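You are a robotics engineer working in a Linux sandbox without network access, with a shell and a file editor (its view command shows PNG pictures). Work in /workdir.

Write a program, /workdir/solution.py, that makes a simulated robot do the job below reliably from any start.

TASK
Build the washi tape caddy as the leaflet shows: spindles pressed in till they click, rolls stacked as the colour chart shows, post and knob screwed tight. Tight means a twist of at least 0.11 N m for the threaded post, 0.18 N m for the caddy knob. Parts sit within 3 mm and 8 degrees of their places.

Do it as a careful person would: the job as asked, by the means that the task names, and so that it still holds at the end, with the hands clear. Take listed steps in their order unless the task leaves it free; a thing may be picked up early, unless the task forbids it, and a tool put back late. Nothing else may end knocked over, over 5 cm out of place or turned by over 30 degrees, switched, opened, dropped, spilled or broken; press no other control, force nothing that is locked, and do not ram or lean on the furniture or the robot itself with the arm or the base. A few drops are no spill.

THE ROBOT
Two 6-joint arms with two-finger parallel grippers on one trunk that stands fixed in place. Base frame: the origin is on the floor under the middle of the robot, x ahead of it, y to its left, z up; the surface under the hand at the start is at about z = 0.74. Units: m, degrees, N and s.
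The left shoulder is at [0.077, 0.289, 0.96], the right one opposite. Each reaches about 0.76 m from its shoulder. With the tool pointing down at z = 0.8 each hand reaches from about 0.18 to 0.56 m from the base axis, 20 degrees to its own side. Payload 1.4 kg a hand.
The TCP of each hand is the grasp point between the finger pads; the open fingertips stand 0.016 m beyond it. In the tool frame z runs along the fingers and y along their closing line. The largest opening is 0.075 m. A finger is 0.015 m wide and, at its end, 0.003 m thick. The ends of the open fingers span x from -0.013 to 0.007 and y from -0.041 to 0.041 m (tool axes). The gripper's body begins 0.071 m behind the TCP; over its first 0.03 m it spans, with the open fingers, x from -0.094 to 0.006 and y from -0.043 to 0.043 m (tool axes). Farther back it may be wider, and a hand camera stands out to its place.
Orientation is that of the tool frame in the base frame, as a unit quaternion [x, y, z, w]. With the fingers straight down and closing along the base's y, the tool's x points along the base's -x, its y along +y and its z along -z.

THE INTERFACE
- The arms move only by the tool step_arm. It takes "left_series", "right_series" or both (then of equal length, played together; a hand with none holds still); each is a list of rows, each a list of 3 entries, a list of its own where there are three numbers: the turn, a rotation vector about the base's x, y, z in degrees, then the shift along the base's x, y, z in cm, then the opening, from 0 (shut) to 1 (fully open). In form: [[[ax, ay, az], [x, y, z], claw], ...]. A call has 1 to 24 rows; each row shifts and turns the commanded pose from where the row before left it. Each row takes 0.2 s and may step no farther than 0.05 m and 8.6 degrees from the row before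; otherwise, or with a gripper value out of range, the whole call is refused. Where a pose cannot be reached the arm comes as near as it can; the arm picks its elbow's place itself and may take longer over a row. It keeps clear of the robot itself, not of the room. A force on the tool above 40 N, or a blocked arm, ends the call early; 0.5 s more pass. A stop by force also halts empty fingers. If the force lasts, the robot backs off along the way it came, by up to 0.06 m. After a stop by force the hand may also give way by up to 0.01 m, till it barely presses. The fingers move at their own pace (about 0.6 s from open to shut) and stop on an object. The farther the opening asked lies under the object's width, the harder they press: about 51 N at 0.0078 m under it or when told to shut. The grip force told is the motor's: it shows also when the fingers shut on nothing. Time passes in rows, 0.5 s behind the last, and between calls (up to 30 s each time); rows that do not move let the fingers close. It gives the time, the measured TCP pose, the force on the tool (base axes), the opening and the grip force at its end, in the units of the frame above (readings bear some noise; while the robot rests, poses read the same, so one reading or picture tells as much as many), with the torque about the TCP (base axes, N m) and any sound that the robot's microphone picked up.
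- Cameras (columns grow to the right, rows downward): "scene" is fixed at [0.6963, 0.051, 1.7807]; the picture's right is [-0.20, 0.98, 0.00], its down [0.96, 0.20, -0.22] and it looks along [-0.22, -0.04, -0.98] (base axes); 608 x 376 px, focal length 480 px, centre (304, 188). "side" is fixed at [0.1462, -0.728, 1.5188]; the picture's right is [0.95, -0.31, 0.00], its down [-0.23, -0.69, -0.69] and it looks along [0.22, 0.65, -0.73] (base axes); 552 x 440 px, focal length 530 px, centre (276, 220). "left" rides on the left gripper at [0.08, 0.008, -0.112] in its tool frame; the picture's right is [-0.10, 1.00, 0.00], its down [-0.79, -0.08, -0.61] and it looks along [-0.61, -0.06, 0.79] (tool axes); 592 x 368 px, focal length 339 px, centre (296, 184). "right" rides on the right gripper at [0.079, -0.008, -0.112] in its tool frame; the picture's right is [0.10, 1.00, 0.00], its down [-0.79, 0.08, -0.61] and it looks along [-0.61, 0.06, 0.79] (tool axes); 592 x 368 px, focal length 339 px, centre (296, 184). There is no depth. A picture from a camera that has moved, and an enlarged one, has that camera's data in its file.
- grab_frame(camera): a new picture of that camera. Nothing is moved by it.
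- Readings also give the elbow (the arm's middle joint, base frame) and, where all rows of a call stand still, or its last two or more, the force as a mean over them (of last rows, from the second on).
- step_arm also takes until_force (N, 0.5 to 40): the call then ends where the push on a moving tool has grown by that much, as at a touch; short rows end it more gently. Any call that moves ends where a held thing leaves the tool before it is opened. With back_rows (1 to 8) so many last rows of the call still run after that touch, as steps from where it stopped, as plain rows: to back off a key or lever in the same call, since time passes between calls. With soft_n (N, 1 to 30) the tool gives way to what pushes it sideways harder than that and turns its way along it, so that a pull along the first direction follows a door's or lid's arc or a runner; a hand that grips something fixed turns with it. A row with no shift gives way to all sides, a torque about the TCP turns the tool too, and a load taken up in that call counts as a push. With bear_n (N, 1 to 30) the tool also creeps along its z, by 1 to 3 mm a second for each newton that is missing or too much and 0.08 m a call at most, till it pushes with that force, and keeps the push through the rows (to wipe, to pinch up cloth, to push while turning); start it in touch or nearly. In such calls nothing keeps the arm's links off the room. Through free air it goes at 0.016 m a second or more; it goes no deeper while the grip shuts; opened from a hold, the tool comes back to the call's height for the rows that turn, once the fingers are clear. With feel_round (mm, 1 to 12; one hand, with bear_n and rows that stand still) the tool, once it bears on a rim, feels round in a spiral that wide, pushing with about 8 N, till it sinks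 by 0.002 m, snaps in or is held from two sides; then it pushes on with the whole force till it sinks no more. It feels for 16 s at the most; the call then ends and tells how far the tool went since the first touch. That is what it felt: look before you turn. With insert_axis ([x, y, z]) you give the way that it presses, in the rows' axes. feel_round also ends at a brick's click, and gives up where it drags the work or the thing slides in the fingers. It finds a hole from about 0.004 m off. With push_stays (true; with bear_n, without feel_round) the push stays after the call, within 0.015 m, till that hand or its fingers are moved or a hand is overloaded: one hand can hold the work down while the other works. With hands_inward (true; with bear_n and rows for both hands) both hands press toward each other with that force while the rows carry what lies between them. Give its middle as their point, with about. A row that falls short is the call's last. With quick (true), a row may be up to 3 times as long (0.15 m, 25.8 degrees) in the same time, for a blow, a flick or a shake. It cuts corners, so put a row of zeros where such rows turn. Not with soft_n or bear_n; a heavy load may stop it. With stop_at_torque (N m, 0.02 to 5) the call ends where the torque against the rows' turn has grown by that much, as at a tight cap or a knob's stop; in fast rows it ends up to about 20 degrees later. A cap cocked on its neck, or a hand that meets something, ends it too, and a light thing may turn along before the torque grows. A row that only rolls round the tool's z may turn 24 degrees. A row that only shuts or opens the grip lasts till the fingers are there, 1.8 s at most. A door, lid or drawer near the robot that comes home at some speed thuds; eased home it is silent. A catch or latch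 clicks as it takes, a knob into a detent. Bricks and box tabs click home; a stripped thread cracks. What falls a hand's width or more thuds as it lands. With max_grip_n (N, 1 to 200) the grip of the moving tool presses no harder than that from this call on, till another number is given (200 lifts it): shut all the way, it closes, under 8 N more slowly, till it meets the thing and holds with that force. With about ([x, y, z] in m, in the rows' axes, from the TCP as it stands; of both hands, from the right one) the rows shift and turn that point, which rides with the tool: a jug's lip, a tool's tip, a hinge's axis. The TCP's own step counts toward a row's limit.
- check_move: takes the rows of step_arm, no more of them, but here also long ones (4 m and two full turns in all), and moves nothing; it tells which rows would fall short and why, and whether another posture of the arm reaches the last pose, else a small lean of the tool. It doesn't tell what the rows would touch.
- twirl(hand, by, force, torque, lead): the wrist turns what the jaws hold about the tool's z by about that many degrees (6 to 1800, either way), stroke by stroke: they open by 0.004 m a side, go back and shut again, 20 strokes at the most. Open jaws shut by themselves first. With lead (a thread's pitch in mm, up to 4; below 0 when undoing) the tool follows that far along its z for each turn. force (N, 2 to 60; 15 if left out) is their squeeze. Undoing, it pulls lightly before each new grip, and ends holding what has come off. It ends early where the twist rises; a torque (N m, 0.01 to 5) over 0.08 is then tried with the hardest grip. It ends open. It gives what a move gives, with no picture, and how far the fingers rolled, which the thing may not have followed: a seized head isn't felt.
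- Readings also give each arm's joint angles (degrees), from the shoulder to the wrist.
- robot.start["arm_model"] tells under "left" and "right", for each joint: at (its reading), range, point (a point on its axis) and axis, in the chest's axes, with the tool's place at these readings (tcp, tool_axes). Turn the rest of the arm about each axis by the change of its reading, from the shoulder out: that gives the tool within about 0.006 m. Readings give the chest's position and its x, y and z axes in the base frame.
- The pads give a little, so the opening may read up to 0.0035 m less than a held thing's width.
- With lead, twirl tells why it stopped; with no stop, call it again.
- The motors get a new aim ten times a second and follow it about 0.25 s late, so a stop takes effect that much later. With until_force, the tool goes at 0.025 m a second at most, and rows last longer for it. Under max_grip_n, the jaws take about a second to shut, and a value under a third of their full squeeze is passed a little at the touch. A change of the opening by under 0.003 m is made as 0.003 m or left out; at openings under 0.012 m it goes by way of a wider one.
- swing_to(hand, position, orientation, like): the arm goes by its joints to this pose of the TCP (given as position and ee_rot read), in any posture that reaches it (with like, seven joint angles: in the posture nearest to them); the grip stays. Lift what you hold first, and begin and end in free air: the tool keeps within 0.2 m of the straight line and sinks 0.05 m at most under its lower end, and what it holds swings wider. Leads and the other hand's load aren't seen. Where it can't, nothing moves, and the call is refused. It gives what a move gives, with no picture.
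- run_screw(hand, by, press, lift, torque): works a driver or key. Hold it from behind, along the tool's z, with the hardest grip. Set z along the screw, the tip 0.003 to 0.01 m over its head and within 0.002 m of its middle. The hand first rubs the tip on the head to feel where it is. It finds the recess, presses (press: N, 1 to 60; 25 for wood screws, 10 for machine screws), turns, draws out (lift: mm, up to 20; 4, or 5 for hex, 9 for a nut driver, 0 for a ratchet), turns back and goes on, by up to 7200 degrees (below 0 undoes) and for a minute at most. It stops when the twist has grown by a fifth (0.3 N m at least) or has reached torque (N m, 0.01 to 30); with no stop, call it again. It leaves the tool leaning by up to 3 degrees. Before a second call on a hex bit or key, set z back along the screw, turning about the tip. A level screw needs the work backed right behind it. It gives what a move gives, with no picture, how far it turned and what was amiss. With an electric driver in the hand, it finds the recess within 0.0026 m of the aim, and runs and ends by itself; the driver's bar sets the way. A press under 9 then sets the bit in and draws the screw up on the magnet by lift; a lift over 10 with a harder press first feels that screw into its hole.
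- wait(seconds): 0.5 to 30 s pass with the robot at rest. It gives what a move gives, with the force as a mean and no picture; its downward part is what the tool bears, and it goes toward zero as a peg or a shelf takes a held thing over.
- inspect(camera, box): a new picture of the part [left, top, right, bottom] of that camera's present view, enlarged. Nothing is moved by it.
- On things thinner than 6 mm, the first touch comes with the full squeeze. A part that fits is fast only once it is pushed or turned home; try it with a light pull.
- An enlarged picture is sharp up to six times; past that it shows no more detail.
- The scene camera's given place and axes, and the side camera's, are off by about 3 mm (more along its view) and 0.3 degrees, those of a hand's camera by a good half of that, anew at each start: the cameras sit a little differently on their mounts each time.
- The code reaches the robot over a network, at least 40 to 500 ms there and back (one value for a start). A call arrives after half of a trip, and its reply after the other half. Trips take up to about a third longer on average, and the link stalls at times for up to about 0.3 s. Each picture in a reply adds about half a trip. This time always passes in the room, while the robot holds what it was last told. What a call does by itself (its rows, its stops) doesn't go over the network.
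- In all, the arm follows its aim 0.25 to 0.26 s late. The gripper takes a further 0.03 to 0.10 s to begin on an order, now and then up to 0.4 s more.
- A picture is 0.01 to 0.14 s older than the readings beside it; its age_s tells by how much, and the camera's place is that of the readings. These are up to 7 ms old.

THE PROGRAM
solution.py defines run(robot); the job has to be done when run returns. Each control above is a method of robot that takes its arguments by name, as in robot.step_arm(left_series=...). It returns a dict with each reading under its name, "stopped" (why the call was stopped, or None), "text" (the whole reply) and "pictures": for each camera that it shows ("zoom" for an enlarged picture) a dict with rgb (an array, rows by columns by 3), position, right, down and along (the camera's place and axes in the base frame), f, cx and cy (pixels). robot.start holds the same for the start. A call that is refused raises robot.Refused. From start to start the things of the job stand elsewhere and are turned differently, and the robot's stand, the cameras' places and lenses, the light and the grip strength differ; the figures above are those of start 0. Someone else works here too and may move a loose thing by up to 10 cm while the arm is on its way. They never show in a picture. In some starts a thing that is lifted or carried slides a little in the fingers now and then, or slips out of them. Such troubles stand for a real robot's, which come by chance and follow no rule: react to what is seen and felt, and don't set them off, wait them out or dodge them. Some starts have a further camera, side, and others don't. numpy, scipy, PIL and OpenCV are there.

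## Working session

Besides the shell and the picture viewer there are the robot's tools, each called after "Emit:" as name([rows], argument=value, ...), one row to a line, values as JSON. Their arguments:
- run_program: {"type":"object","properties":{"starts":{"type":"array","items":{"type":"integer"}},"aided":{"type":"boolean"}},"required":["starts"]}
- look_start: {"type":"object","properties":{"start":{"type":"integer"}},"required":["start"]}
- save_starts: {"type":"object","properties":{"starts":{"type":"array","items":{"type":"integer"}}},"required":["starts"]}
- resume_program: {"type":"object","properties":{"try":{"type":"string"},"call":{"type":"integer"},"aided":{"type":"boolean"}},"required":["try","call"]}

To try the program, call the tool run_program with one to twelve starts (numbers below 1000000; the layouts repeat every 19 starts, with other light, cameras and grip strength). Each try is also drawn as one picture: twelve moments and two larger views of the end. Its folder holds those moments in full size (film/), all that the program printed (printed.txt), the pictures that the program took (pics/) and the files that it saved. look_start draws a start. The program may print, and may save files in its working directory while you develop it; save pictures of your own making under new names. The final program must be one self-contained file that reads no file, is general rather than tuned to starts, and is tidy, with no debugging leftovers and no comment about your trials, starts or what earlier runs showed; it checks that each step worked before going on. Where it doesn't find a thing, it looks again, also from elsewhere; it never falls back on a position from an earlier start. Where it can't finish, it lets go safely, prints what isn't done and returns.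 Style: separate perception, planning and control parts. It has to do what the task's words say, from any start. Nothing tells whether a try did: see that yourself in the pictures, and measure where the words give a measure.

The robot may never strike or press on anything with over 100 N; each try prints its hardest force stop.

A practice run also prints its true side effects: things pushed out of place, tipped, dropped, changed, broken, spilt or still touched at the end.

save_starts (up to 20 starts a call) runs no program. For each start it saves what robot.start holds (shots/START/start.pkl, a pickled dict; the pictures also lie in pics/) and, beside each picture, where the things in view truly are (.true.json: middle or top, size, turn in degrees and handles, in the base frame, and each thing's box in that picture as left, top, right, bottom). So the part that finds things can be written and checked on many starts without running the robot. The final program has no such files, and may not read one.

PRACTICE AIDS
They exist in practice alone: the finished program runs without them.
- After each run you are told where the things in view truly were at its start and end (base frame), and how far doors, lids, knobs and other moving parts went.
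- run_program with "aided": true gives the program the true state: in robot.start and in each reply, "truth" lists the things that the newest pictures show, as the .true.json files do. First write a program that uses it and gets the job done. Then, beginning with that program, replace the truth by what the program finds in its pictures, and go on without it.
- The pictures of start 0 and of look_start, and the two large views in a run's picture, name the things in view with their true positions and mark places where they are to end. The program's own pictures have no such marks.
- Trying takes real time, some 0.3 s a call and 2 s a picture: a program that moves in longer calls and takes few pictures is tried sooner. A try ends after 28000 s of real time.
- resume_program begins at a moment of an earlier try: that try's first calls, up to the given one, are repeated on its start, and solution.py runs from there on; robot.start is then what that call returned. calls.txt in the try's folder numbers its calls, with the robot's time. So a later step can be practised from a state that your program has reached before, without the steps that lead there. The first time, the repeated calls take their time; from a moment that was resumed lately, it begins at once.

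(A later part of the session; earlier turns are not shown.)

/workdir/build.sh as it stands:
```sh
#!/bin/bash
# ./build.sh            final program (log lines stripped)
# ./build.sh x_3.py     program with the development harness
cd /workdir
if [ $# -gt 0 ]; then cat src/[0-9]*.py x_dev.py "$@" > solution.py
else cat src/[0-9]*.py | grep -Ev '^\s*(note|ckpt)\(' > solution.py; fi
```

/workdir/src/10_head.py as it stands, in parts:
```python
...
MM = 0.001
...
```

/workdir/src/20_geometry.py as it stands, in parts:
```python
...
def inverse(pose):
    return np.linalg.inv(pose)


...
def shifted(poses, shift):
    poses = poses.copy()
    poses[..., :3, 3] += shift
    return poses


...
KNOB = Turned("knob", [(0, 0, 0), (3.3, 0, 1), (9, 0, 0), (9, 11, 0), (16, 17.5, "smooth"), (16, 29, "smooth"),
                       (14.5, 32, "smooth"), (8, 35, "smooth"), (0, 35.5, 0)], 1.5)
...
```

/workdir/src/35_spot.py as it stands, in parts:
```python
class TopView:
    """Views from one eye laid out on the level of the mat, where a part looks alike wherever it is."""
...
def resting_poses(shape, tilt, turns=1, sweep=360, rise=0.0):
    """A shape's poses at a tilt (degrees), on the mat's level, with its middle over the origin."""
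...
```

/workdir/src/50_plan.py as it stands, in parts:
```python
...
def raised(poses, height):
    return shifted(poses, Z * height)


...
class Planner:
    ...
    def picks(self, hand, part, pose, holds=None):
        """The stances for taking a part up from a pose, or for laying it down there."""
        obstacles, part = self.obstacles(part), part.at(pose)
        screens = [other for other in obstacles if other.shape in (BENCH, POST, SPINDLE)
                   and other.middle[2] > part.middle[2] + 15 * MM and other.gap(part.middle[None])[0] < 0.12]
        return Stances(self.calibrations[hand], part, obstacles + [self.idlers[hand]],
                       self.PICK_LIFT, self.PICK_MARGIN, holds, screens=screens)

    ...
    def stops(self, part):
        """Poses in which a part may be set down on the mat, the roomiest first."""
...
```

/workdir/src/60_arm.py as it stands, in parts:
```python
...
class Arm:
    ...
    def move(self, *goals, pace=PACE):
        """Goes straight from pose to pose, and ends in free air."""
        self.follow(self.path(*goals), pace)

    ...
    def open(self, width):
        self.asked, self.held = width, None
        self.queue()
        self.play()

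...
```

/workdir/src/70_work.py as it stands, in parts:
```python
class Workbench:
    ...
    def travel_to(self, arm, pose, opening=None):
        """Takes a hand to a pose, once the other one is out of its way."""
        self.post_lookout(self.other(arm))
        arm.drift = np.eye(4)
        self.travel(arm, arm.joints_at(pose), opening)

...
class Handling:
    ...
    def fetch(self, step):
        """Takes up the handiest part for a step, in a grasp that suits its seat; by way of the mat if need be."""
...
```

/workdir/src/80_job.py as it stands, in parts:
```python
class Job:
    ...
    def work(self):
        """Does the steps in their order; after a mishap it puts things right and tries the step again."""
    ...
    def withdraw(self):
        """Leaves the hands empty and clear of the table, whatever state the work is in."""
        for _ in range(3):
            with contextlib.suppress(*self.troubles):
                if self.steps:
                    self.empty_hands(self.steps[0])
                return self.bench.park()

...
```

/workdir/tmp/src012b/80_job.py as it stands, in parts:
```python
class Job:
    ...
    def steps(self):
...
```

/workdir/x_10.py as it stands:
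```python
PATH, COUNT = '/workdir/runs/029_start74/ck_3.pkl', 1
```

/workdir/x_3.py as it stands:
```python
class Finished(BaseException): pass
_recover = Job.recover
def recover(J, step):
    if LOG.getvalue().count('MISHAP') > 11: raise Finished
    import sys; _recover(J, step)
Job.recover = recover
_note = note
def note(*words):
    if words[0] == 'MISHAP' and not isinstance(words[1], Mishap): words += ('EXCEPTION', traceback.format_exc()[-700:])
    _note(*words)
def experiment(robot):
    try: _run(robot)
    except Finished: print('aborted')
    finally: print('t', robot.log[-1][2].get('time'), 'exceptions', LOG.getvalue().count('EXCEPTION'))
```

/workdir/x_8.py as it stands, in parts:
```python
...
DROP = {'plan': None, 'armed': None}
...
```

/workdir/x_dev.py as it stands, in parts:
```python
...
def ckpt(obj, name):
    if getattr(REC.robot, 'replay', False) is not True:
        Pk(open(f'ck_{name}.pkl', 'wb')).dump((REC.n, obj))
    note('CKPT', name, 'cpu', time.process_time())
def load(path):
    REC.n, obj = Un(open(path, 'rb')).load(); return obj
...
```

```bash
cd /workdir; ls runs | tail -40; for r in runs/03[0-9]_*; do echo $r $(grep "CKPT 17" $r/notes.txt 2>/dev/null); done; sed -n 403,430p runs/039_start105/notes.txt | cut -c1-200
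```

```text
029_start78
029_start79
029_start80
029_start81
029_start82
029_start83
029_start84
029_start85
030_start81
031_start74
032_start113
032_start86
032_start87
032_start88
032_start89
032_start90
032_start91
032_start92
032_start93
032_start95
032_start96
032_start97
033_start100
033_start101
033_start102
033_start103
033_start104
033_start105
033_start106
033_start107
033_start108
033_start109
033_start98
033_start99
034_start105
035_start105
036_start105
037_start105
038_start105
039_start105
runs/030_start81
runs/031_start74
runs/032_start113 [492] CKPT 17 cpu 168.4
runs/032_start86 [547] CKPT 17 cpu 277.6
runs/032_start87 [549] CKPT 17 cpu 274.2
runs/032_start88 [557] CKPT 17 cpu 322.1
runs/032_start89 [510] CKPT 17 cpu 183.4
runs/032_start90 [494] CKPT 17 cpu 207.3
runs/032_start91 [486] CKPT 17 cpu 192.5
runs/032_start92 [578] CKPT 17 cpu 217
runs/032_start93 [467] CKPT 17 cpu 163.3
runs/032_start95 [524] CKPT 17 cpu 243
runs/032_start96 [485] CKPT 17 cpu 159.6
runs/032_start97 [533] CKPT 17 cpu 162.5
runs/033_start100
runs/033_start101
runs/033_start102
runs/033_start103
runs/033_start104
runs/033_start105
runs/033_start106
runs/033_start107
runs/033_start108
runs/033_start109
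runs/033_start98
runs/033_start99
runs/034_start105
runs/035_start105
runs/036_start105
runs/037_start105
runs/038_start105
runs/039_start105 [501] CKPT 17 cpu 227.6
[501] CKPT 17 cpu 227.6
[501] STEP knob 953.2
[503] pick knob right 0.3221 sup=0.91/102 d=[ 0.19 -0.24  0.    4.02  0.56 -1.86] sd=[0.23 0.25 0.5  0.19 0.04 0.21]
[507] shut 0.0302 28.6 [-0.12 -0.03  0.15  1.33 -0.27  0.45]
[509]   follow sup=0.63/1323 d=[-0.   -0.   -0.03  0.02  0.19  0.  ] sd=[0.02 0.02 0.12 0.08 0.18 0.05]
[509] place 0.09127 lean 20
[511]   follow sup=0.63/1323 d=[ 0.   -0.    0.09 -0.02  0.04 -0.  ] sd=[0.02 0.02 0.14 0.09 0.2  0.05]
[512]   anchor right sup=0.64/598 d=[-0.01  0.05  0.55  0.85  2.17 -0.58] sd=[0.12 0.1  0.08 0.14 0.13 0.18]
[512]   held sup=0.88/146 d=[-0.27 -0.51  0.87 -0.17 -0.05  0.63] sd=[0.32 0.29 0.8  0.25 0.2  0.2 ] near 8.835 8.771 
[512] align [  0.45   0.6    1.02   0.47   5.08 -17.3 ]
[514]   follow sup=0.62/1323 d=[ 0.   -0.   -0.05  0.07 -0.16 -0.  ] sd=[0.02 0.02 0.13 0.09 0.2  0.05]
[515]   anchor right sup=0.61/637 d=[ 0.12 -0.15  0.15 -0.01  1.57  0.27] sd=[0.11 0.09 0.08 0.13 0.12 0.16]
[515]   held sup=0.88/145 d=[ 0.14 -0.09  0.99 -0.01  0.12 -0.03] sd=[0.33 0.3  0.8  0.25 0.2  0.2 ] near 8.797 8.736 
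[517]   follow sup=0.63/1297 d=[ 0.   -0.   -0.   -0.18  0.27 -0.  ] sd=[0.02 0.02 0.13 0.09 0.2  0.05]
[518]   anchor right sup=0.60/643 d=[-0.01  0.12 -0.04 -0.81  0.08 -0.7 ] sd=[0.11 0.1  0.09 0.14 0.12 0.18]
[518]   held sup=0.79/144 d=[ 0.39 -0.82  0.42 -0.02  0.05 -0.1 ] sd=[0.33 0.3  0.9  0.2  0.19 0.18] near 7.69 7.647 
[518] peck 0 before [-0.04 -0.15  0.15 -0.95  1.1  -0.52] after [ 0.    0.    0.   -0.09 -0.28 -1.73] aside [0. 0.] [-2.8, -1.2, 4.3]
[520] turned 83.34 of 80 False [-0.32 -0.04  0.68 -1.73 -2.38 -1.82] 0.0302 [-6.7, -4.5, 11.3] [-0.04, 0.03, 0.04]
[522]   follow sup=0.62/1299 d=[ 0.   -0.   -0.05  0.08  0.03 -0.  ] sd=[0.02 0.02 0.13 0.09 0.19 0.05]
[522]   seated sup=0.73/115 d=[ 0.   -0.02  0.   -0.71 -0.21  2.66] sd=[0.24 0.22 0.25 0.09 0.24 0.09] [-0.71 -0.21  6.66]
[525] turned 103.5 of 108 False [-0.48 -0.42  0.62  1.07 -2.3  -2.43] 0.0304 [-6.6, -6.0, 8.7] [0.01, -0.07, 0.11]
[527]   follow sup=0.61/1303 d=[ 0.   -0.   -0.05 -0.04  0.04 -0.  ] sd=[0.02 0.02 0.13 0.09 0.2  0.05]
[527]   seated sup=0.61/86 d=[-0.01  0.02 -0.   -0.69 -0.15  2.4 ] sd=[0.24 0.22 0.25 0.09 0.24 0.1 ] [-0.69 -0.16  6.4 ]
[530] turned 103.9 of 108 False [-0.56 -0.75  0.35  2.07 -2.9  -1.79] 0.0304 [-4.7, -4.3, 9.4] [-0.05, -0.08, 0.09]
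[532]   follow sup=0.61/1302 d=[ 0.   -0.    0.   -0.08  0.25 -0.  ] sd=[0.02 0.02 0.13 0.09 0.2  0.05]
[532]   seated sup=0.54/87 d=[-0.08 -0.06  0.   -0.53 -0.09  1.91] sd=[0.24 0.23 0.25 0.1  0.24 0.1 ] [-0.51 -0.11  5.91]
[535] turned 103.6 of 108 False [-0.82 -0.9   0.65  1.96 -3.07 -0.97] 0.0304 [4.8, 1.9, 12.3] [-0.21, 0.14, 0.08]
[537]   follow sup=0.61/1303 d=[ 0.   -0.   -0.12 -0.08  0.27 -0.01] sd=[0.02 0.02 0.13 0.09 0.2  0.05]
```

```bash
cd /workdir; sed -n 95,200p src/40_survey.py; sed -n 300,400p src/20_geometry.py
```

```text
def refit(scene, part, views, reach, blockers):
    """A resting part moved onto its edges in the views, and how well they bear it out."""
    doubt, blockers = rest_doubt(part, 3), [*scene.screens(part), *blockers]
    fit = fit_edges([part], views, part.middle, doubt, reach, blockers)
    views = [view for view in views if view.shows(part.middle, -30)]
    if (part.tipped or (part.shape is POST and not part.lying)) and views and fit.support < 0.85:
        tilts = turns_within(8 * DEG * part.tipped, 4 * DEG, unit(np.cross(Z, part.axis)), part.middle)
        fit = best_of(fit, seek_edges([part], views, part.middle, doubt, MM, blockers,
                                      shifts_within(8 * MM, MM, X, Y), tilts))
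    fitted = part.at(fit.motion @ part.pose)
    return fitted, fit.support * (fitted.slant > part.slant / 2 - DEG)


def fit_closely(part, view, blockers):
    """The fit of a resting part in a hand's view from near by; it may be shifted, turned or tipped."""
    doubt, shifts = spread(0.4, 2.5) + rest_doubt(part, 1.5), shifts_within(24 * MM, 2 * MM, X, Y)
    fit = fit_edges([part], [view], part.middle, doubt, 7 * MM, blockers)
    if fit.support < Fit.CLEAR or part.lying:
        turns = turns_within(24 * DEG * (part.lying or part.shape is PLATE), 4 * DEG, Z, part.middle)
        fit = best_of(fit, seek_edges([part], [view], part.middle, doubt, 1.5 * MM, blockers, shifts, turns))
    if fit.support < Fit.CLEAR:
        tilts = [tilt for axis in around(np.arange(4) * 45 * DEG)
                 for tilt in turns_within(20 * DEG, 10 * DEG, axis, part.middle)]
        tipped = seek_edges([part], [view], part.middle, doubt + spread([5, 5, 0], [0, 0, 3]),
                            1.5 * MM, blockers, shifts, tilts)
        fit = tipped if tipped.support > Fit.CLEAR + 0.08 else fit
    if part.shape is KNOB and (fit.support < Fit.CLEAR or part.axis[2] < 0.9):
        tumbled = fit_tumbled(part, view, blockers)
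        fit = tumbled if tumbled.support > 0.55 and tumbled.merit > 1.15 * fit.merit else fit
    return fit


def fit_tumbled(part, view, blockers):
    """The fit of a stubby part in a hand's view, whichever way up it has come to rest near its place."""
    ground, fits = apply(part.pose, part.shape.skin(3 * MM))[:, 2].min(), []
    for tilt in (0, 70, 90, 110, 180):
        guess = part.at(resting_poses(part.shape, tilt, rise=ground - TopView.LEVEL)[0])
        guess.pose = shifted(guess.pose, view.onto_level(part.middle, guess.middle[2]) - guess.middle)
        turns = turns_within(np.pi * (0 < tilt < 180), 12 * DEG, Z, guess.middle)
        fits.append(seek_edges([guess], [view], guess.middle, spread(0.4, 2.5) + rest_doubt(guess, 1.5), 1.5 * MM,
                               blockers, shifts_within(24 * MM, 2 * MM, X, Y), turns))
        fits[-1].motion = fits[-1].motion @ guess.pose @ inverse(part.pose)
    return best_of(*fits)


def tint(scene, part, points, views, blockers=()):
    """The colour at some points of a part, in logarithms, against the mat's in the same light."""
    ring = part.middle + np.concatenate([(part.shape.extent * share + 12 * MM) * around(np.arange(36) * 10 * DEG)
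                                         for share in (1.0, 1.25, 1.5)])
    ring[:, 2] = scene.ground(ring)
    ring = ring[(ring[:, 2] < TopView.LEVEL + MM) & (scene.the(CHART).gap(ring) > 2 * MM)]
    for blocker in (*scene.near(part.middle, 0.2, [part, scene.the(MAT)]), *blockers):
        points, ring = (spots[~blocker.hides(spots, views[0].eye)] for spots in (points, ring))
    tints = []
    for view in views:
        own, ground = points[view.shows(points)], ring[view.shows(ring)]
        if len(own) > 2 and len(ground) > 5:
            light = np.log(view.colours(ground) + 20) - (ground[:, 2:] < TABLE_HEIGHT + MM) * TABLE_TINT
            tints.extend(np.log(view.colours(own) + 20) - np.median(light, axis=0))
    return np.median(tints, axis=0) if tints else None


TABLE_TINT = np.array([0.02, -0.06, -0.18])
TINTS = {"black": (-0.92, -0.87, -0.78), "brown": (-0.21, -0.44, -0.65), "grey": (-0.11, -0.05, 0.0),
         "white": (0.26, 0.28, 0.30), "red": (0.09, -0.68, -0.66), "orange": (0.22, -0.20, -0.77),
         "yellow": (0.24, 0.18, -0.69), "pink": (0.23, -0.05, 0.12), "purple": (-0.24, -0.52, 0.12),
         "blue": (-0.74, -0.41, 0.12), "teal": (-0.84, 0.03, 0.08), "green": (-0.58, -0.01, -0.49)}


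def name_colours(tints, names):
    """Gives each tint a different one of the names; None where none is near enough."""
    misses = np.linalg.norm(np.array(tints)[:, None] - np.array([TINTS[name] for name in names]), axis=2)
    named = [None] * len(tints)
    for row, column in zip(*linear_sum_assignment(np.minimum(misses, 0.8) ** 2)):
        if misses[row, column] < 0.55:
            named[row] = names[column]
    return named


def read_chart(scene, views, blockers=()):
    """The colours of each stack from the bottom up, or None if the chart can't be read."""
    chart = scene.the(CHART)
    ends = np.array([(x, y, 0) for x in (-4, -2, 0, 2, 4) for y in (-27.2, -26.2, 26.2, 27.2)]) * MM
    cells = [X * x + Y * y for y in CHART_COLUMNS.values() for x in CHART_ROWS]
    for pose in (chart.pose, chart.pose @ frame(rotation=turn(Z * np.pi))):
        tints = [tint(scene, chart, apply(pose, centre + ends), views, blockers) for centre in cells]
        if all(cell is not None for cell in tints):
            names = name_colours(tints, list(TINTS))
            if None not in names:
                return {stack: names[4 * k:4 * k + 4] for k, stack in enumerate(CHART_COLUMNS)}
    return None


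def leaflet_behind(mat):
    """The leaflet leans back from a line just behind the mat."""
    back = mat.pose[:3, 0] * np.sign(mat.pose[0, 0])
    rotation = turn(Z * bearing(back)) @ turn(Y * -61 * DEG)
    foot = np.r_[(mat.pose[:3, 3] + back * (MAT.size[0] / 2 + 0.03))[:2], TABLE_HEIGHT]
    return Part(LEAFLET, frame(foot + rotation[:, 0] * LEAFLET.size[0] / 2, rotation))


class Search:
    """Looks through views from one eye for the parts that the scene still lacks."""

    WORKSPACE = ((0.15, -0.58), (0.82, 0.58))
    COUNTS = {ROLL: 12, SPINDLE: 3}
        return (np.linalg.norm(eye + share[..., None] * sight - self.centres, axis=2) < self.radii).any(0)

    def gap(self, points):
        return (np.linalg.norm(points - self.centres, axis=2) - self.radii).min(0)


TABLE_HEIGHT = 0.74
SOCKET_RADIUS = 45 * MM
SOCKETS = {"back": 0.0, "left": 120 * DEG, "right": -120 * DEG}
MAT_HEIGHT, POST_HEIGHT, ROLL_HEIGHT = 9 * MM, 66 * MM, 15 * MM

BASE = Turned("base", [(0, -17.5, 0), (72, -17.5, 0), (72, -2, "smooth"), (70, 0, "smooth"),
                       (3, 0, "hollow"), (3, 8, "hollow"), (2, 9.5, "hollow"), (0, 9.5, 0)], 4,
              holes=[(heading(angle) * SOCKET_RADIUS, 6.1 * MM) for angle in SOCKETS.values()])
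POST = Turned("post", [(0, 0, 0), (10, 0, 0), (10, 11, 0), (10, 66, 0), (2.9, 66, "hollow"),
                       (2.9, 80.5, "hollow"), (2, 82, "smooth"), (0, 82, 0)], 1.5)
SPINDLE = Turned("spindle", [(0, -10, 0), (4.9, -10, "smooth"), (5.9, -9, "smooth"), (5.9, 0, "hollow"),
                             (11.5, 0, 0), (11.5, 63, "smooth"), (9.5, 66, "smooth"), (4, 66, "hollow"),
                             (4, 72, "smooth"), (2.8, 74, "smooth"), (0, 74, 0)], 1.5)
ROLL = Turned("roll", [(0, 0, 0), (20, 0, 0), (20, 15, 0), (13.25, 15, 1), (0, 15, 0)], 2)
KNOB = Turned("knob", [(0, 0, 0), (3.3, 0, 1), (9, 0, 0), (9, 11, 0), (16, 17.5, "smooth"), (16, 29, "smooth"),
                       (14.5, 32, "smooth"), (8, 35, "smooth"), (0, 35.5, 0)], 1.5)
PLATE = Star()
POST_PIN = Turned("post's pin", [(0, 0, 0), (3, 0, 0), (3, 9, 0), (0, 9, 0)], 2)
PLATE_RISER = Turned("plate's riser", [(0, -8, 0), (15, -8, 0), (15, 0, 0), (0, 0, 0)], 2)
MAT = Slab("mat", (320, 720, 9), 10)
RACK_HOLES = np.outer([-65, 0, 65], Y) * MM
RACK = Slab("rack", (36, 180, 12), 4, [circle_rows(hole, 6.5 * MM, 2 * MM, 1) for hole in RACK_HOLES])
CHART_COLUMNS = {"back": 0.0, "left": 62 * MM, "right": -62 * MM}
CHART_ROWS = np.array([-28.2, -11.6, 5.0, 21.6]) * MM
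CHART = Slab("chart", (100, 190, 0), 4,
             [line_rows(Y * (y + side * 29 * MM) - X * 35 * MM, Y * (y + side * 29 * MM) + X * 12 * MM,
                        Y * side, 4 * MM, 1) for y in CHART_COLUMNS.values() for side in (-1, 1)]
             + [line_rows(np.array([-37.6, y, 0]) * MM, np.array([-37.6, y + 68, 0]) * MM, X, 4 * MM, 1)
                for y in (-90, 22)])
LEAFLET = Slab("leaflet", (330, 480, 6), 10)
BENCH = Slab("robot's bench", (240, 870, 54), 10)


class Part:
    """One thing on the table: a shape at a pose."""

    def __init__(self, shape, pose, colour=None):
        self.shape, self.pose, self.colour = shape, pose, colour

    @property
    def name(self):
        return f"{self.colour} {self.shape.name}" if self.colour else self.shape.name

    @property
    def middle(self):
        return apply(self.pose, self.shape.middle)

    @property
    def axis(self):
        return self.pose[:3, 2]

    @property
    def lying(self):
        return abs(self.axis[2]) < 0.5

    @property
    def slant(self):
        """How far the part is from standing or lying flat."""
        return abs(wrap(angle_between(self.axis, Z), np.pi / 2))

    @property
    def tipped(self):
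        return self.slant > 1.5 * DEG

    @property
    def lookalikes(self):
        """The other ways in which the part may lie and look much the same: end for end."""
        waist = {SPINDLE: POST_HEIGHT / 2, POST: POST_HEIGHT / 2, KNOB: 23.25 * MM}.get(self.shape)
        return [self.at(self.pose @ frame(Z * 2 * waist, turn(X * np.pi)))] if waist else []

    @property
    def face(self):
        """Points where the part shows its own colour."""
        if self.shape is ROLL:
            ring = 17.3 * MM * around(np.arange(24) * 15 * DEG)
            return apply(self.pose, ring + Z * (ROLL_HEIGHT if self.axis[2] > 0 else 0))
        return apply(self.pose, self.shape.skin(6 * MM) * 0.7 + self.shape.middle * 0.3)

    def at(self, pose):
        return Part(self.shape, pose, self.colour)

    def hides(self, points, eye):
        sight = unit(points - eye)
        near = np.linalg.norm(np.cross(self.middle - eye, sight), axis=1) < self.shape.extent
        hidden = np.zeros(len(points), bool)
        if near.any():
            local = inverse(self.pose)
            hidden[near] = self.shape.hides(apply(local, points[near]), apply(local, eye))
        return hidden

    def gap(self, points):
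        return self.shape.gap(apply(inverse(self.pose), points))


def bounds(parts, margin):
```

```bash
cd /workdir; cat > x_11.py <<'E'
def experiment(robot):
    DROP['plan'] = {'knob': MODE}; DROP['rng'] = np.random.default_rng(SEED)
    J = load(PATH); J.steps[0].failures = []; J.troubles = (Mishap, robot.Refused, ValueError, LookupError)
    try: J.work()
    except J.troubles as t: print('Stopped', t)
    J.withdraw()
E
echo "PATH, MODE, SEED = '/workdir/runs/039_start105/ck_17.pkl', 'travel', 1" > x_10.py; ./build.sh x_8.py x_11.py x_10.py
```

```text
(no output)
```

Emit:
resume_program(try="039_start105", call=501)

```text
start 105: the program ran to its end; ended at 1312 s after 158 calls; force stops 0; side effects: none; picture: runs/040_start105/film.png
truly, at the start (base frame, m): black washi roll middle [0.402, 0.28, 0.756], turned -91.0 degrees; brown washi roll middle [0.433, -0.227, 0.756], turned -45.0 degrees; grey washi roll middle [0.367, -0.283, 0.756], turned 67.0 degrees; white washi roll middle [0.404, -0.38, 0.756], turned -11.0 degrees; red washi roll middle [0.251, -0.021, 0.747], turned 176.0 degrees; orange washi roll middle [0.311, 0.122, 0.756], turned 8.0 degrees; yellow washi roll middle [0.519, 0.25, 0.756], turned 88.0 degrees; pink washi roll middle [0.243, -0.348, 0.747], turned 57.0 degrees; purple washi roll middle [0.273, -0.099, 0.747], turned 137.0 degrees; blue washi roll middle [0.348, -0.443, 0.753], turned -100.0 degrees; teal washi roll middle [0.253, 0.221, 0.747], turned 111.0 degrees; green washi roll middle [0.237, 0.082, 0.747], turned -34.0 degrees; three-armed plate middle [0.539, -0.32, 0.761], turned -90.0 degrees; threaded post middle [0.56, -0.205, 0.79], turned 90.0 degrees; spindle middle [0.342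, 0.269, 0.76], turned 5.0 degrees; spindle middle [0.468, 0.076, 0.76], turned -17.0 degrees
truly, at the end (base frame, m): black washi roll middle [0.533, -0.065, 0.774], turned -41.0 degrees; brown washi roll middle [0.534, -0.063, 0.789], turned -3.0 degrees; grey washi roll middle [0.535, -0.064, 0.804], turned 129.0 degrees; white washi roll middle [0.535, -0.064, 0.819], turned 21.0 degrees; red washi roll middle [0.467, -0.027, 0.774], turned -106.0 degrees; orange washi roll middle [0.467, -0.026, 0.789], turned -11.0 degrees; yellow washi roll middle [0.467, -0.027, 0.804], turned 0.0 degrees; pink washi roll middle [0.467, -0.026, 0.819], turned 56.0 degrees; purple washi roll middle [0.468, -0.104, 0.774], turned 92.0 degrees; blue washi roll middle [0.468, -0.104, 0.789], turned 71.0 degrees; teal washi roll middle [0.468, -0.104, 0.804], turned 134.0 degrees; green washi roll middle [0.468, -0.104, 0.819], turned -24.0 degrees; three-armed plate middle [0.5, -0.065, 0.837], turned -89.0 degrees; threaded post middle [0.488, -0.066, 0.808], turned 111.0 degrees; spindle middle [0.533, -0.065, 0.799], turned -100.0 degrees; spindle middle [0.466, -0.105, 0.799], turned 162.0 degrees
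knob: the knob has slipped out
calls 659 cpu 45
```

```bash
cd /workdir; cat runs/040_start105/printed.txt; head -60 runs/040_start105/notes.txt | cut -c1-220; tail -8 runs/040_start105/notes.txt | cut -c1-220
```

```text
knob: the knob has slipped out
calls 659 cpu 45
[501] STEP knob 953.2
[503] pick knob right 0.3221 sup=0.91/102 d=[ 0.16 -0.3  -0.    4.18  0.55 -1.62] sd=[0.24 0.26 0.5  0.19 0.04 0.22]
[505] shut 0.0302 27.9 [ 0.22 -0.42  0.33  0.31  0.75 -0.64]
[507]   follow sup=0.62/1324 d=[-0.   -0.   -0.11 -0.25 -0.17  0.01] sd=[0.02 0.02 0.12 0.08 0.18 0.05]
[507] place 0.1145 lean 20
[507] DROP knob travel 2
[508] MISHAP the knob has slipped out
[508] STEP knob 967.6
[513]   follow sup=0.65/1112 d=[ 0.   -0.    0.46 -0.43  0.91 -0.  ] sd=[0.02 0.02 0.12 0.1  0.09 0.05]
[522] doubted []
[526] pick knob right 0.3221 sup=0.91/103 d=[ 0.29 -0.27  0.    3.93  1.   -1.42] sd=[0.22 0.26 0.5  0.18 0.06 0.22]
[528] shut 0.0304 25.8 [-0.06  0.12 -0.01  0.15  0.15  0.32]
[530]   anchor left sup=0.63/1324 d=[-0.04  0.36  0.01 -0.97 -3.87 -0.08] sd=[0.1  0.08 0.13 0.17 0.57 0.22]
[530] place 0.08946 lean 20
[532]   follow sup=0.63/1323 d=[ 0.   -0.    0.08  0.18 -0.07 -0.01] sd=[0.02 0.02 0.14 0.09 0.21 0.05]
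[533]   anchor right sup=0.63/588 d=[ 0.12 -0.05  0.15  1.49  1.96 -0.24] sd=[0.13 0.11 0.09 0.16 0.15 0.19]
[533]   held sup=0.90/142 d=[-0.08 -0.59  0.33  0.02  0.01  0.62] sd=[0.28 0.27 0.47 0.19 0.19 0.18] wide 8.818 8.888 
[533] align [  0.08   0.52   0.19   0.35   2.06 -18.48]
[535]   follow sup=0.62/1323 d=[ 0.   -0.    0.03 -0.02 -0.12 -0.01] sd=[0.02 0.02 0.13 0.09 0.2  0.05]
[536]   anchor right sup=0.61/661 d=[-0.02 -0.05 -0.11  0.25  0.39  0.05] sd=[0.1  0.09 0.08 0.13 0.11 0.16]
[536]   held sup=0.85/145 d=[-0.02  0.09  0.25  0.04  0.12 -0.18] sd=[0.28 0.28 0.46 0.19 0.19 0.18] wide 8.401 8.444 
[538]   follow sup=0.62/1303 d=[ 0.    0.    0.14 -0.01  0.34 -0.01] sd=[0.02 0.02 0.13 0.09 0.2  0.05]
[539]   anchor right sup=0.58/660 d=[-0.01  0.17  0.1  -0.72  0.3  -0.6 ] sd=[0.11 0.09 0.09 0.13 0.12 0.16]
[539]   held sup=0.78/150 d=[ 0.56 -0.97  0.12 -0.01  0.06  0.04] sd=[0.28 0.28 0.49 0.17 0.18 0.17] wide 7.62 7.691 
[539] peck 0 before [ 0.09 -0.1   0.09  0.65  1.07 -0.01] after [ 0.    0.    0.   -0.14 -0.14 -1.8 ] aside [0. 0.] [4.7, 1.8, 6.8]
[541] turned 83.52 of 80 False [-0.65  0.13  0.49 -1.97 -1.76 -1.69] 0.0304 [4.3, 2.7, 13.1] [0.05, 0.11, 0.06]
[543]   follow sup=0.61/1302 d=[ 0.    0.   -0.01  0.04 -0.07 -0.01] sd=[0.02 0.02 0.13 0.09 0.2  0.05]
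[543]   seated sup=0.77/116 d=[ 0.03 -0.05  0.   -0.74 -0.21  2.51] sd=[0.24 0.22 0.25 0.09 0.24 0.09] [-0.72 -0.2   6.51]
[546] turned 103.6 of 108 False [-0.59 -0.32  0.64  0.69 -1.82 -2.23] 0.0304 [6.1, 0.6, 12.3] [0.15, 0.07, 0.09]
[548]   follow sup=0.60/1306 d=[ 0.   -0.    0.13  0.2   0.57 -0.01] sd=[0.02 0.02 0.13 0.09 0.2  0.05]
[548]   seated sup=0.63/87 d=[-0.05  0.02 -0.   -0.7  -0.16  2.31] sd=[0.24 0.23 0.25 0.09 0.24 0.09] [-0.7  -0.18  6.31]
[551] turned 104.1 of 108 False [-0.63 -0.2   0.27  0.71 -1.92 -3.27] 0.0304 [-6.6, -5.8, 9.1] [0.3, -0.21, 0.1]
[553]   follow sup=0.59/1303 d=[ 0.    0.   -0.15  0.04  0.15 -0.01] sd=[0.02 0.02 0.13 0.09 0.21 0.05]
[553]   seated sup=0.56/84 d=[-0.02 -0.11  0.   -0.72 -0.14  1.8 ] sd=[0.24 0.23 0.25 0.1  0.24 0.1 ] [-0.69 -0.15  5.8 ]
[556] turned 103.8 of 108 False [-0.39 -0.25  0.35  1.23 -2.11 -2.52] 0.0304 [3.2, 0.9, 11.2] [0.1, -0.06, 0.08]
[558]   follow sup=0.57/1297 d=[ 0.    0.   -0.03  0.14  0.39 -0.  ] sd=[0.02 0.02 0.14 0.1  0.21 0.05]
[558]   seated sup=0.56/87 d=[ 0.   -0.16  0.   -0.79 -0.17  1.63] sd=[0.24 0.22 0.25 0.1  0.24 0.1 ] [-0.74 -0.17  5.63]
[561] turned 103.9 of 108 False [-0.69 -0.17  0.3   1.23 -1.78 -3.17] 0.0304 [-5.4, -6.0, 9.5] [0.24, -0.15, 0.1]
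[563]   follow sup=0.56/1302 d=[ 0.    0.    0.09  0.03  0.17 -0.01] sd=[0.02 0.02 0.14 0.1  0.21 0.05]
[563]   seated sup=0.52/84 d=[ 0.   -0.15  0.   -0.96 -0.21  1.2 ] sd=[0.24 0.23 0.25 0.1  0.24 0.1 ] [-0.91 -0.21  5.2 ]
[566] turned 103.6 of 108 False [-0.67 -0.5   0.57  1.95 -2.05 -2.25] 0.0304 [0.7, -2.0, 11.4] [0.22, -0.04, 0.05]
[568]   follow sup=0.57/1294 d=[ 0.   -0.   -0.12  0.58 -1.96  0.  ] sd=[0.02 0.02 0.14 0.1  0.2  0.05]
[568]   seated sup=0.49/85 d=[ 0.01 -0.18  0.   -0.88 -0.2   1.25] sd=[0.24 0.23 0.25 0.1  0.24 0.11] [-0.82 -0.2   5.25]
[571] turned 103.5 of 108 False [-0.42 -0.06  0.68 -0.31 -1.21 -3.5 ] 0.0304 [4.7, -0.2, 11.6] [0.15, -0.03, 0.04]
[573]   follow sup=0.55/1298 d=[ 0.   -0.    0.03 -0.02  0.04  0.  ] sd=[0.02 0.02 0.15 0.1  0.21 0.05]
[573]   seated sup=0.56/85 d=[-0.05 -0.13 -0.   -1.01 -0.21  0.76] sd=[0.24 0.23 0.25 0.1  0.24 0.1 ] [-0.97 -0.22  4.76]
[576] turned 103.8 of 108 False [-0.64  0.22  0.46  0.17 -1.21 -2.66] 0.0304 [3.9, 0.2, 11.2] [0.22, -0.1, 0.04]
[578]   follow sup=0.54/1305 d=[ 0.   -0.    0.13 -1.    1.09  0.  ] sd=[0.02 0.02 0.15 0.1  0.2  0.05]
[578]   seated sup=0.51/79 d=[ 0.01 -0.04  0.   -0.62 -0.15  0.26] sd=[0.25 0.22 0.25 0.1  0.24 0.11] [-0.61 -0.15  4.26]
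[581] turned 99.82 of 104 False [-0.33  0.4   0.33 -0.88 -0.57 -3.69] 0.0304 [5.7, 2.2, 10.4] [0.1, -0.02, 0.08]
[583]   follow sup=0.54/1299 d=[ 0.   -0.    0.08 -0.07  0.15  0.  ] sd=[0.02 0.02 0.15 0.1  0.2  0.05]
[583]   seated sup=0.52/78 d=[-0.   -0.15  0.   -0.98 -0.2   0.05] sd=[0.25 0.23 0.25 0.1  0.24 0.11] [-0.93 -0.2   4.05]
[586] turned 99.78 of 104 False [-0.24  0.17  0.48 -0.27 -0.75 -2.72] 0.0304 [5.5, 1.8, 11.7] [0.04, 0.03, 0.1]
[588]   follow sup=0.54/1301 d=[ 0.   -0.    0.04  0.16  0.29 -0.  ] sd=[0.02 0.02 0.14 0.1  0.2  0.05]
[588]   seated sup=0.53/81 d=[-0.04  0.02  0.   -0.82 -0.18 -0.36] sd=[0.25 0.22 0.25 0.1  0.24 0.11] [-0.83 -0.19  3.64]
[591] turned 99.65 of 104 False [-0.24  0.4   0.43 -0.46 -0.55 -2.95] 0.0304 [-6.9, -6.3, 9.5] [0.37, -0.18, 0.08]
[593]   follow sup=0.53/1300 d=[ 0.   -0.   -0.05  0.01 -0.16 -0.  ] sd=[0.02 0.02 0.15 0.1  0.21 0.05]
[593]   seated sup=0.54/77 d=[-0.02 -0.09  0.   -0.84 -0.16 -0.4 ] sd=[0.24 0.23 0.25 0.1  0.24 0.1 ] [-0.81 -0.17  3.6 ]
[596] turned 99.56 of 104 False [-0.06  0.16  0.59 -0.72 -0.61 -3.54] 0.0304 [-3.4, -2.9, 8.5] [0.09, -0.09, 0.12]
[598]   follow sup=0.53/1300 d=[ 0.   -0.   -0.04  0.1   0.27 -0.  ] sd=[0.02 0.02 0.14 0.1  0.21 0.05]
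[648]   follow sup=0.49/1276 d=[ 0.    0.    1.38  0.75  0.58 -0.01] sd=[0.02 0.02 0.15 0.1  0.21 0.05]
[648]   seated sup=0.81/43 d=[-0.02 -0.07 -0.   -0.99 -0.27 -3.35] sd=[0.25 0.21 0.25 0.09 0.24 0.11] [-0.97 -0.28  0.65]
   [651] stopped in row 3 (right hand): the torque grew by the amount asked; the commanded pose is now the measured one ['stopped in row 3 (right hand): the torque grew by the amount asked; the commanded pose is now the 
[651] turned 1.582 of 52 True [-0.79 -0.38 -1.31 -0.63 -1.08 -3.32] 0.0304 [-4.8, -1.4, 0.3] [0.08, -0.05, -0.11]
[654]   follow sup=0.52/1277 d=[ 0.    0.   -0.24  0.56 -1.6  -0.  ] sd=[0.02 0.02 0.15 0.1  0.2  0.05]
[655]   anchor right sup=0.52/609 d=[ 0.2  -0.35 -0.42 -0.4   2.09 -0.42] sd=[0.13 0.11 0.1  0.1  0.14 0.18]
[655]   seated sup=0.80/221 d=[ 0.11 -0.12 -0.04 -0.75 -0.62 -3.5 ] sd=[0.21 0.2  0.25 0.12 0.15 0.15] [-0.71 -0.59  0.5 ]
[655] CKPT 18 cpu 44.46
```

View /workdir/runs/040_start105/film.png

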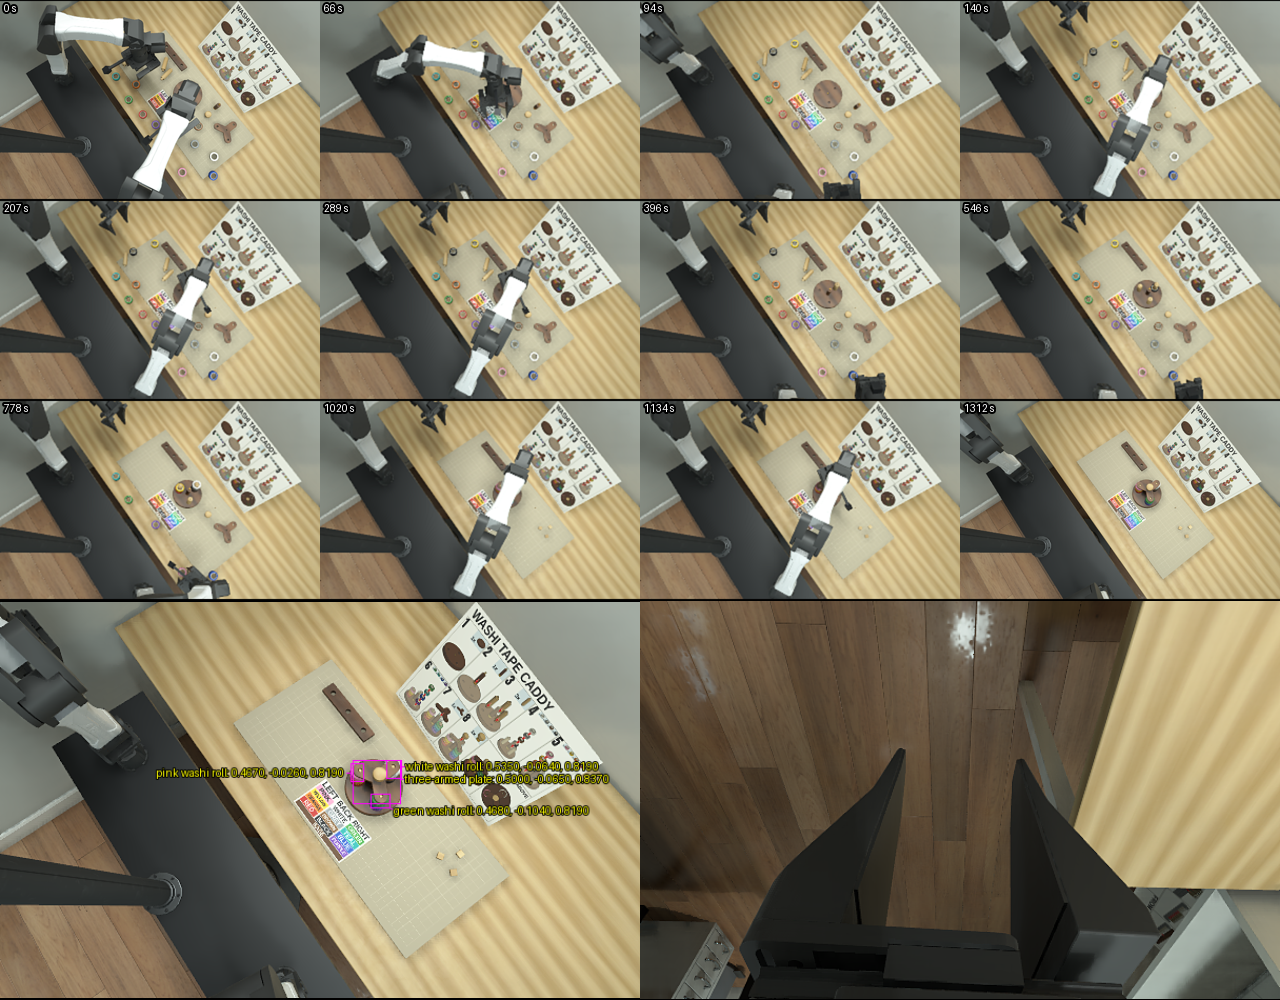

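```bash
cd /workdir; grep -n "def resting_poses" -A16 src/35_spot.py; sed -n 196,215p src/40_survey.py; cat > x_11.py <<'E'
def toss(J, tilt, rise, which):
    step, H, P = J.steps[0], J.hands, J.bench.planner
    arm = H.fetch(step); part = arm.held
    stop = list(P.stops(part))[which]
    best = None
    for pose in resting_poses(KNOB, tilt, 12):
        pose = shifted(pose, np.r_[stop[:2, 3], stop[2, 3] - TopView.LEVEL + rise * MM])
        st = P.picks(arm.hand, part, pose, inverse(arm.grip)[None])
        if best is None or st.best[0] < best.best[0]: best = st
    note('TOSS', best.best[0], stop[:3, 3])
    J.bench.travel_to(arm, raised(best.pose(0), 0.02)); arm.move(best.pose(0)); arm.open(0.06)
    arm.move(raised(arm.pose, 0.04))
def experiment(robot):
    J = load(PATH); J.steps[0].failures = []; J.troubles = (Mishap, robot.Refused, ValueError, LookupError)
    toss(J, *TOSS); ckpt(J, 'tossed')
    try:
        J.recover(J.steps[0]); J.work()
    except J.troubles as t: print('Stopped', t)
    J.withdraw()
E
echo "PATH, TOSS = '/workdir/runs/039_start105/ck_17.pkl', (65, 20, 0)" > x_10.py; ./build.sh x_3.py x_11.py x_10.py
```

```text
105:def resting_poses(shape, tilt, turns=1, sweep=360, rise=0.0):
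106-    """A shape's poses at a tilt (degrees), on the mat's level, with its middle over the origin."""
107-    poses = []
108-    for angle in np.arange(turns) * sweep / turns:
109-        rotation = turn(Z * angle * DEG) @ turn(Y * tilt * DEG)
110-        middle, lowest = rotation @ shape.middle, (shape.skin(3 * MM) @ rotation[2]).min()
111-        poses.append(frame([-middle[0], -middle[1], TopView.LEVEL + rise - lowest], rotation))
112-    return poses
113-
114-
class Search:
    """Looks through views from one eye for the parts that the scene still lacks."""

    WORKSPACE = ((0.15, -0.58), (0.82, 0.58))
    COUNTS = {ROLL: 12, SPINDLE: 3}
    # The ways that things lie: shape, least merit, (tilt, turns, sweep, rise), size of the patches searched.
    USUAL = [(MAT, 0.45, (0, 120, 180, -MAT_HEIGHT), 1.2),
             (CHART, 0.55, (0, 120, 360, 0), 1.2),
             (BASE, 0.5, (0, 12, 120, 0), 0.3),
             (RACK, 0.58, (0, 45, 180, 0), 1.2),
             (PLATE, 0.5, (0, 20, 120, 8 * MM), 0.3),
             (ROLL, 0.55, (0, 1, 360, 0), 0.2),
             (SPINDLE, 0.42, (90, 45, 360, 0), 0.25),
             (SPINDLE, 0.42, (0, 1, 360, 2 * MM), 0.05),
             (KNOB, 0.4, (0, 1, 360, 0), 0.2),
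             (POST, 0.52, (0, 1, 360, 0), 0.05)]
    FALLEN = [(PLATE, 0.5, (0, 20, 120, 0), 0.3),
              (PLATE, 0.5, (0, 20, 120, -MAT_HEIGHT), 0.3),
              (ROLL, 0.58, (90, 18, 180, 0), 0.2),
              (ROLL, 0.58, (25, 12, 360, 0), 0.2),
```

Emit:
resume_program(try="039_start105", call=501)

```text
start 105: the program ran to its end; ended at 1377 s after 181 calls; force stops 0; side effects: none; picture: runs/041_start105/film.png
truly, at the start (base frame, m): black washi roll middle [0.402, 0.28, 0.756], turned -91.0 degrees; brown washi roll middle [0.433, -0.227, 0.756], turned -45.0 degrees; grey washi roll middle [0.367, -0.283, 0.756], turned 67.0 degrees; white washi roll middle [0.404, -0.38, 0.756], turned -11.0 degrees; red washi roll middle [0.251, -0.021, 0.747], turned 176.0 degrees; orange washi roll middle [0.311, 0.122, 0.756], turned 8.0 degrees; yellow washi roll middle [0.519, 0.25, 0.756], turned 88.0 degrees; pink washi roll middle [0.243, -0.348, 0.747], turned 57.0 degrees; purple washi roll middle [0.273, -0.099, 0.747], turned 137.0 degrees; blue washi roll middle [0.348, -0.443, 0.753], turned -100.0 degrees; teal washi roll middle [0.253, 0.221, 0.747], turned 111.0 degrees; green washi roll middle [0.237, 0.082, 0.747], turned -34.0 degrees; three-armed plate middle [0.539, -0.32, 0.761], turned -90.0 degrees; threaded post middle [0.56, -0.205, 0.79], turned 90.0 degrees; spindle middle [0.342, 0.269, 0.76], turned 5.0 degrees; spindle middle [0.468, 0.076, 0.76], turned -17.0 degrees
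truly, at the end (base frame, m): black washi roll middle [0.527, -0.07, 0.774], turned -50.0 degrees; brown washi roll middle [0.528, -0.069, 0.789], turned -12.0 degrees; grey washi roll middle [0.527, -0.07, 0.804], turned 120.0 degrees; white washi roll middle [0.528, -0.07, 0.819], turned 12.0 degrees; red washi roll middle [0.468, -0.023, 0.774], turned -114.0 degrees; orange washi roll middle [0.468, -0.021, 0.789], turned -19.0 degrees; yellow washi roll middle [0.468, -0.023, 0.804], turned -10.0 degrees; pink washi roll middle [0.469, -0.022, 0.819], turned 48.0 degrees; purple washi roll middle [0.456, -0.098, 0.774], turned 83.0 degrees; blue washi roll middle [0.455, -0.098, 0.789], turned 62.0 degrees; teal washi roll middle [0.456, -0.098, 0.804], turned 126.0 degrees; green washi roll middle [0.456, -0.098, 0.819], turned -33.0 degrees; three-armed plate middle [0.495, -0.066, 0.837], turned -99.0 degrees; threaded post middle [0.483, -0.064, 0.808], turned 102.0 degrees; spindle middle [0.528, -0.071, 0.799], turned -110.0 degrees; spindle middle [0.455, -0.099, 0.799], turned 152.0 degrees
calls 682 cpu 56
```

```bash
cd /workdir; grep -v "follow\|seated\|turned" runs/041_start105/notes.txt | cut -c1-220; tail -3 runs/041_start105/notes.txt | cut -c1-200; ls runs/041_start105/pics | head -40 | tr '\n' ' '; cat tmp/mm.py
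```

```text
[503] pick knob right 0.3221 sup=0.90/102 d=[ 0.1  -0.28  0.    3.97  0.9  -1.69] sd=[0.24 0.26 0.5  0.19 0.04 0.22]
[505] shut 0.0304 28.8 [ 0.08  0.25  0.18  0.7   0.49 -1.39]
[506] TOSS 0.03302 [0.39 0.02 0.75]
[511] CKPT tossed cpu 1.104
[526] doubted []
[526] STEP knob 990.3
[531] pick knob left 4.776 sup=0.77/171 d=[ 0.23  0.07 -0.    0.75 -2.3  -2.64] sd=[0.27 0.25 0.5  0.18 0.24 0.09]
[534] shut 0.0304 27.1 [ 0.02 -0.47  0.08  0.79 -0.49  0.32]
[535] set down knob [0.37 0.01 0.76] 0.4911 0 0
[543] pick knob left 2.428 sup=0.72/172 d=[-9.01  0.4   0.44  1.36  1.22 -1.14] sd=[3.99 2.41 0.51 0.12 0.07 0.51]
[543]   reversed 2.624 against 7.759
[545] pick knob left 3.449 sup=0.62/174 d=[ 3.31  2.8  -0.96  0.46 -1.46 -0.3 ] sd=[3.09 1.92 0.54 0.15 0.08 0.7 ]
[545]   reversed 2.798 against 6.479
[548] shut 0.0304 26.9 [-0.16  0.11 -0.15  0.52  0.44 -0.74]
[550]   anchor right sup=0.73/1359 d=[ 0.25  0.28 -0.09 -0.18  6.04  2.1 ] sd=[0.1  0.09 0.12 0.26 0.55 0.22]
[550] place 0.2437 lean 75
[553]   anchor left sup=0.42/280 d=[ 0.01 -0.73  4.15 -0.45 -2.39  0.14] sd=[0.07 0.08 0.82 0.86 0.33 0.05]
[553]   held sup=0.64/204 d=[-0.04 -0.32  1.12 -2.39  0.79 -1.62] sd=[0.41 0.49 0.95 0.34 0.21 0.17] near 7.025 6.988 
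[553]   reversed 0.9437 against 8.079
[553] align [  0.31  -0.62   4.36   1.33  -0.29 -14.62]
[556]   anchor left sup=0.55/600 d=[-0.16 -0.12 -2.97  4.3  -2.3   0.  ] sd=[0.07 0.09 0.46 0.43 0.19 0.05]
[556]   held sup=0.66/201 d=[-0.21 -0.19  0.02  4.34 -1.    1.09] sd=[0.33 0.42 0.5  0.2  0.18 0.15] wide 5.407 7.194 
[559]   anchor left sup=0.59/424 d=[ 0.09  0.32 -1.2  -0.27  1.68 -0.79] sd=[0.06 0.09 0.32 0.34 0.16 0.05]
[559]   held sup=0.65/210 d=[-0.19 -0.01 -0.01 -0.51  0.17 -0.08] sd=[0.32 0.43 0.5  0.2  0.17 0.14] wide 7.169 7.266 
[559] peck 0 before [-0.03  0.16 -3.04 -0.98 -1.35 -0.8 ] after [ 0.    0.    0.   -0.05 -3.86  0.81] aside [0. 0.] [-1.6, 0.5, 3.1]
[562]   anchor left sup=0.54/464 d=[-0.07  0.02  0.32 -0.52 -0.44 -0.03] sd=[0.07 0.1  0.32 0.33 0.15 0.06]
[562]   held sup=0.67/197 d=[ 0.19  0.98 -0.   -0.48  0.13  0.13] sd=[0.32 0.39 0.5  0.19 0.17 0.14] wide 7.084 7.304 
[562] peck 1 before [ 1.05  1.05 -1.61  0.05  3.86  2.69] after [ 0.    0.    0.   -0.03  0.44 -1.55] aside [-0.  0.] [-3.1, 2.6, 4.0]
   [669] stopped in row 5 (left hand): the torque grew by the amount asked; the commanded pose is now the measured one ['stopped in row 5 (left hand): the torque grew by the amount asked; the commanded pose is now the me
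   [674] stopped in row 3 (left hand): the torque grew by the amount asked; the commanded pose is now the measured one ['stopped in row 3 (left hand): the torque grew by the amount asked; the commanded pose is now the me
[678]   anchor left sup=0.59/131 d=[-0.44 -0.19  1.1  -2.64  1.02 -0.25] sd=[0.12 0.12 0.65 0.64 0.45 0.1 ]
[678] CKPT 18 cpu 55.82
[678]   anchor left sup=0.59/131 d=[-0.44 -0.19  1.1  -2.64  1.02 -0.25] sd=[0.12 0.12 0.65 0.64 0.45 0.1 ]
[678]   seated sup=0.70/224 d=[ 0.08 -0.04 -0.03 -0.45 -0.8  -3.27] sd=[0.23 0.23 0.25 0.14 0.15 0.12] [-0.44 -0.78  0.73]
[678] CKPT 18 cpu 55.82
550_right.json 550_right.png 552_zoom.json 552_zoom.png 566_zoom.json 566_zoom.png 567_zoom.json 567_zoom.png 568_zoom.json 568_zoom.png 569_zoom.json 569_zoom.png 570_zoom.json 570_zoom.png 571_zoom.json 571_zoom.png 572_zoom.json 572_zoom.png 573_zoom.json 573_zoom.png 574_zoom.json 574_zoom.png 575_zoom.json 575_zoom.png 581_zoom.json 581_zoom.png 593_zoom.json 593_zoom.png 595_left.json 595_left.png 600_zoom.json 600_zoom.png 602_zoom.json 602_zoom.png 603_left.json 603_left.png 605_zoom.json 605_zoom.png 606_left.json 606_left.png import cv2,numpy as np,sys,glob
run=sys.argv[1]; ims=[]
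for n in sys.argv[2:]:
    f=glob.glob(f'/workdir/runs/{run}/pics/{int(n):03d}_*.png')[0]
    im=cv2.resize(cv2.imread(f),(390,243),interpolation=cv2.INTER_AREA); cv2.putText(im,n,(4,20),0,.7,(0,0,255),2); ims.append(im)
while len(ims)%4: ims.append(ims[0]*0)
cv2.imwrite('/workdir/tmp/o.png',np.vstack([np.hstack(ims[k:k+4]) for k in range(0,len(ims),4)]))
```

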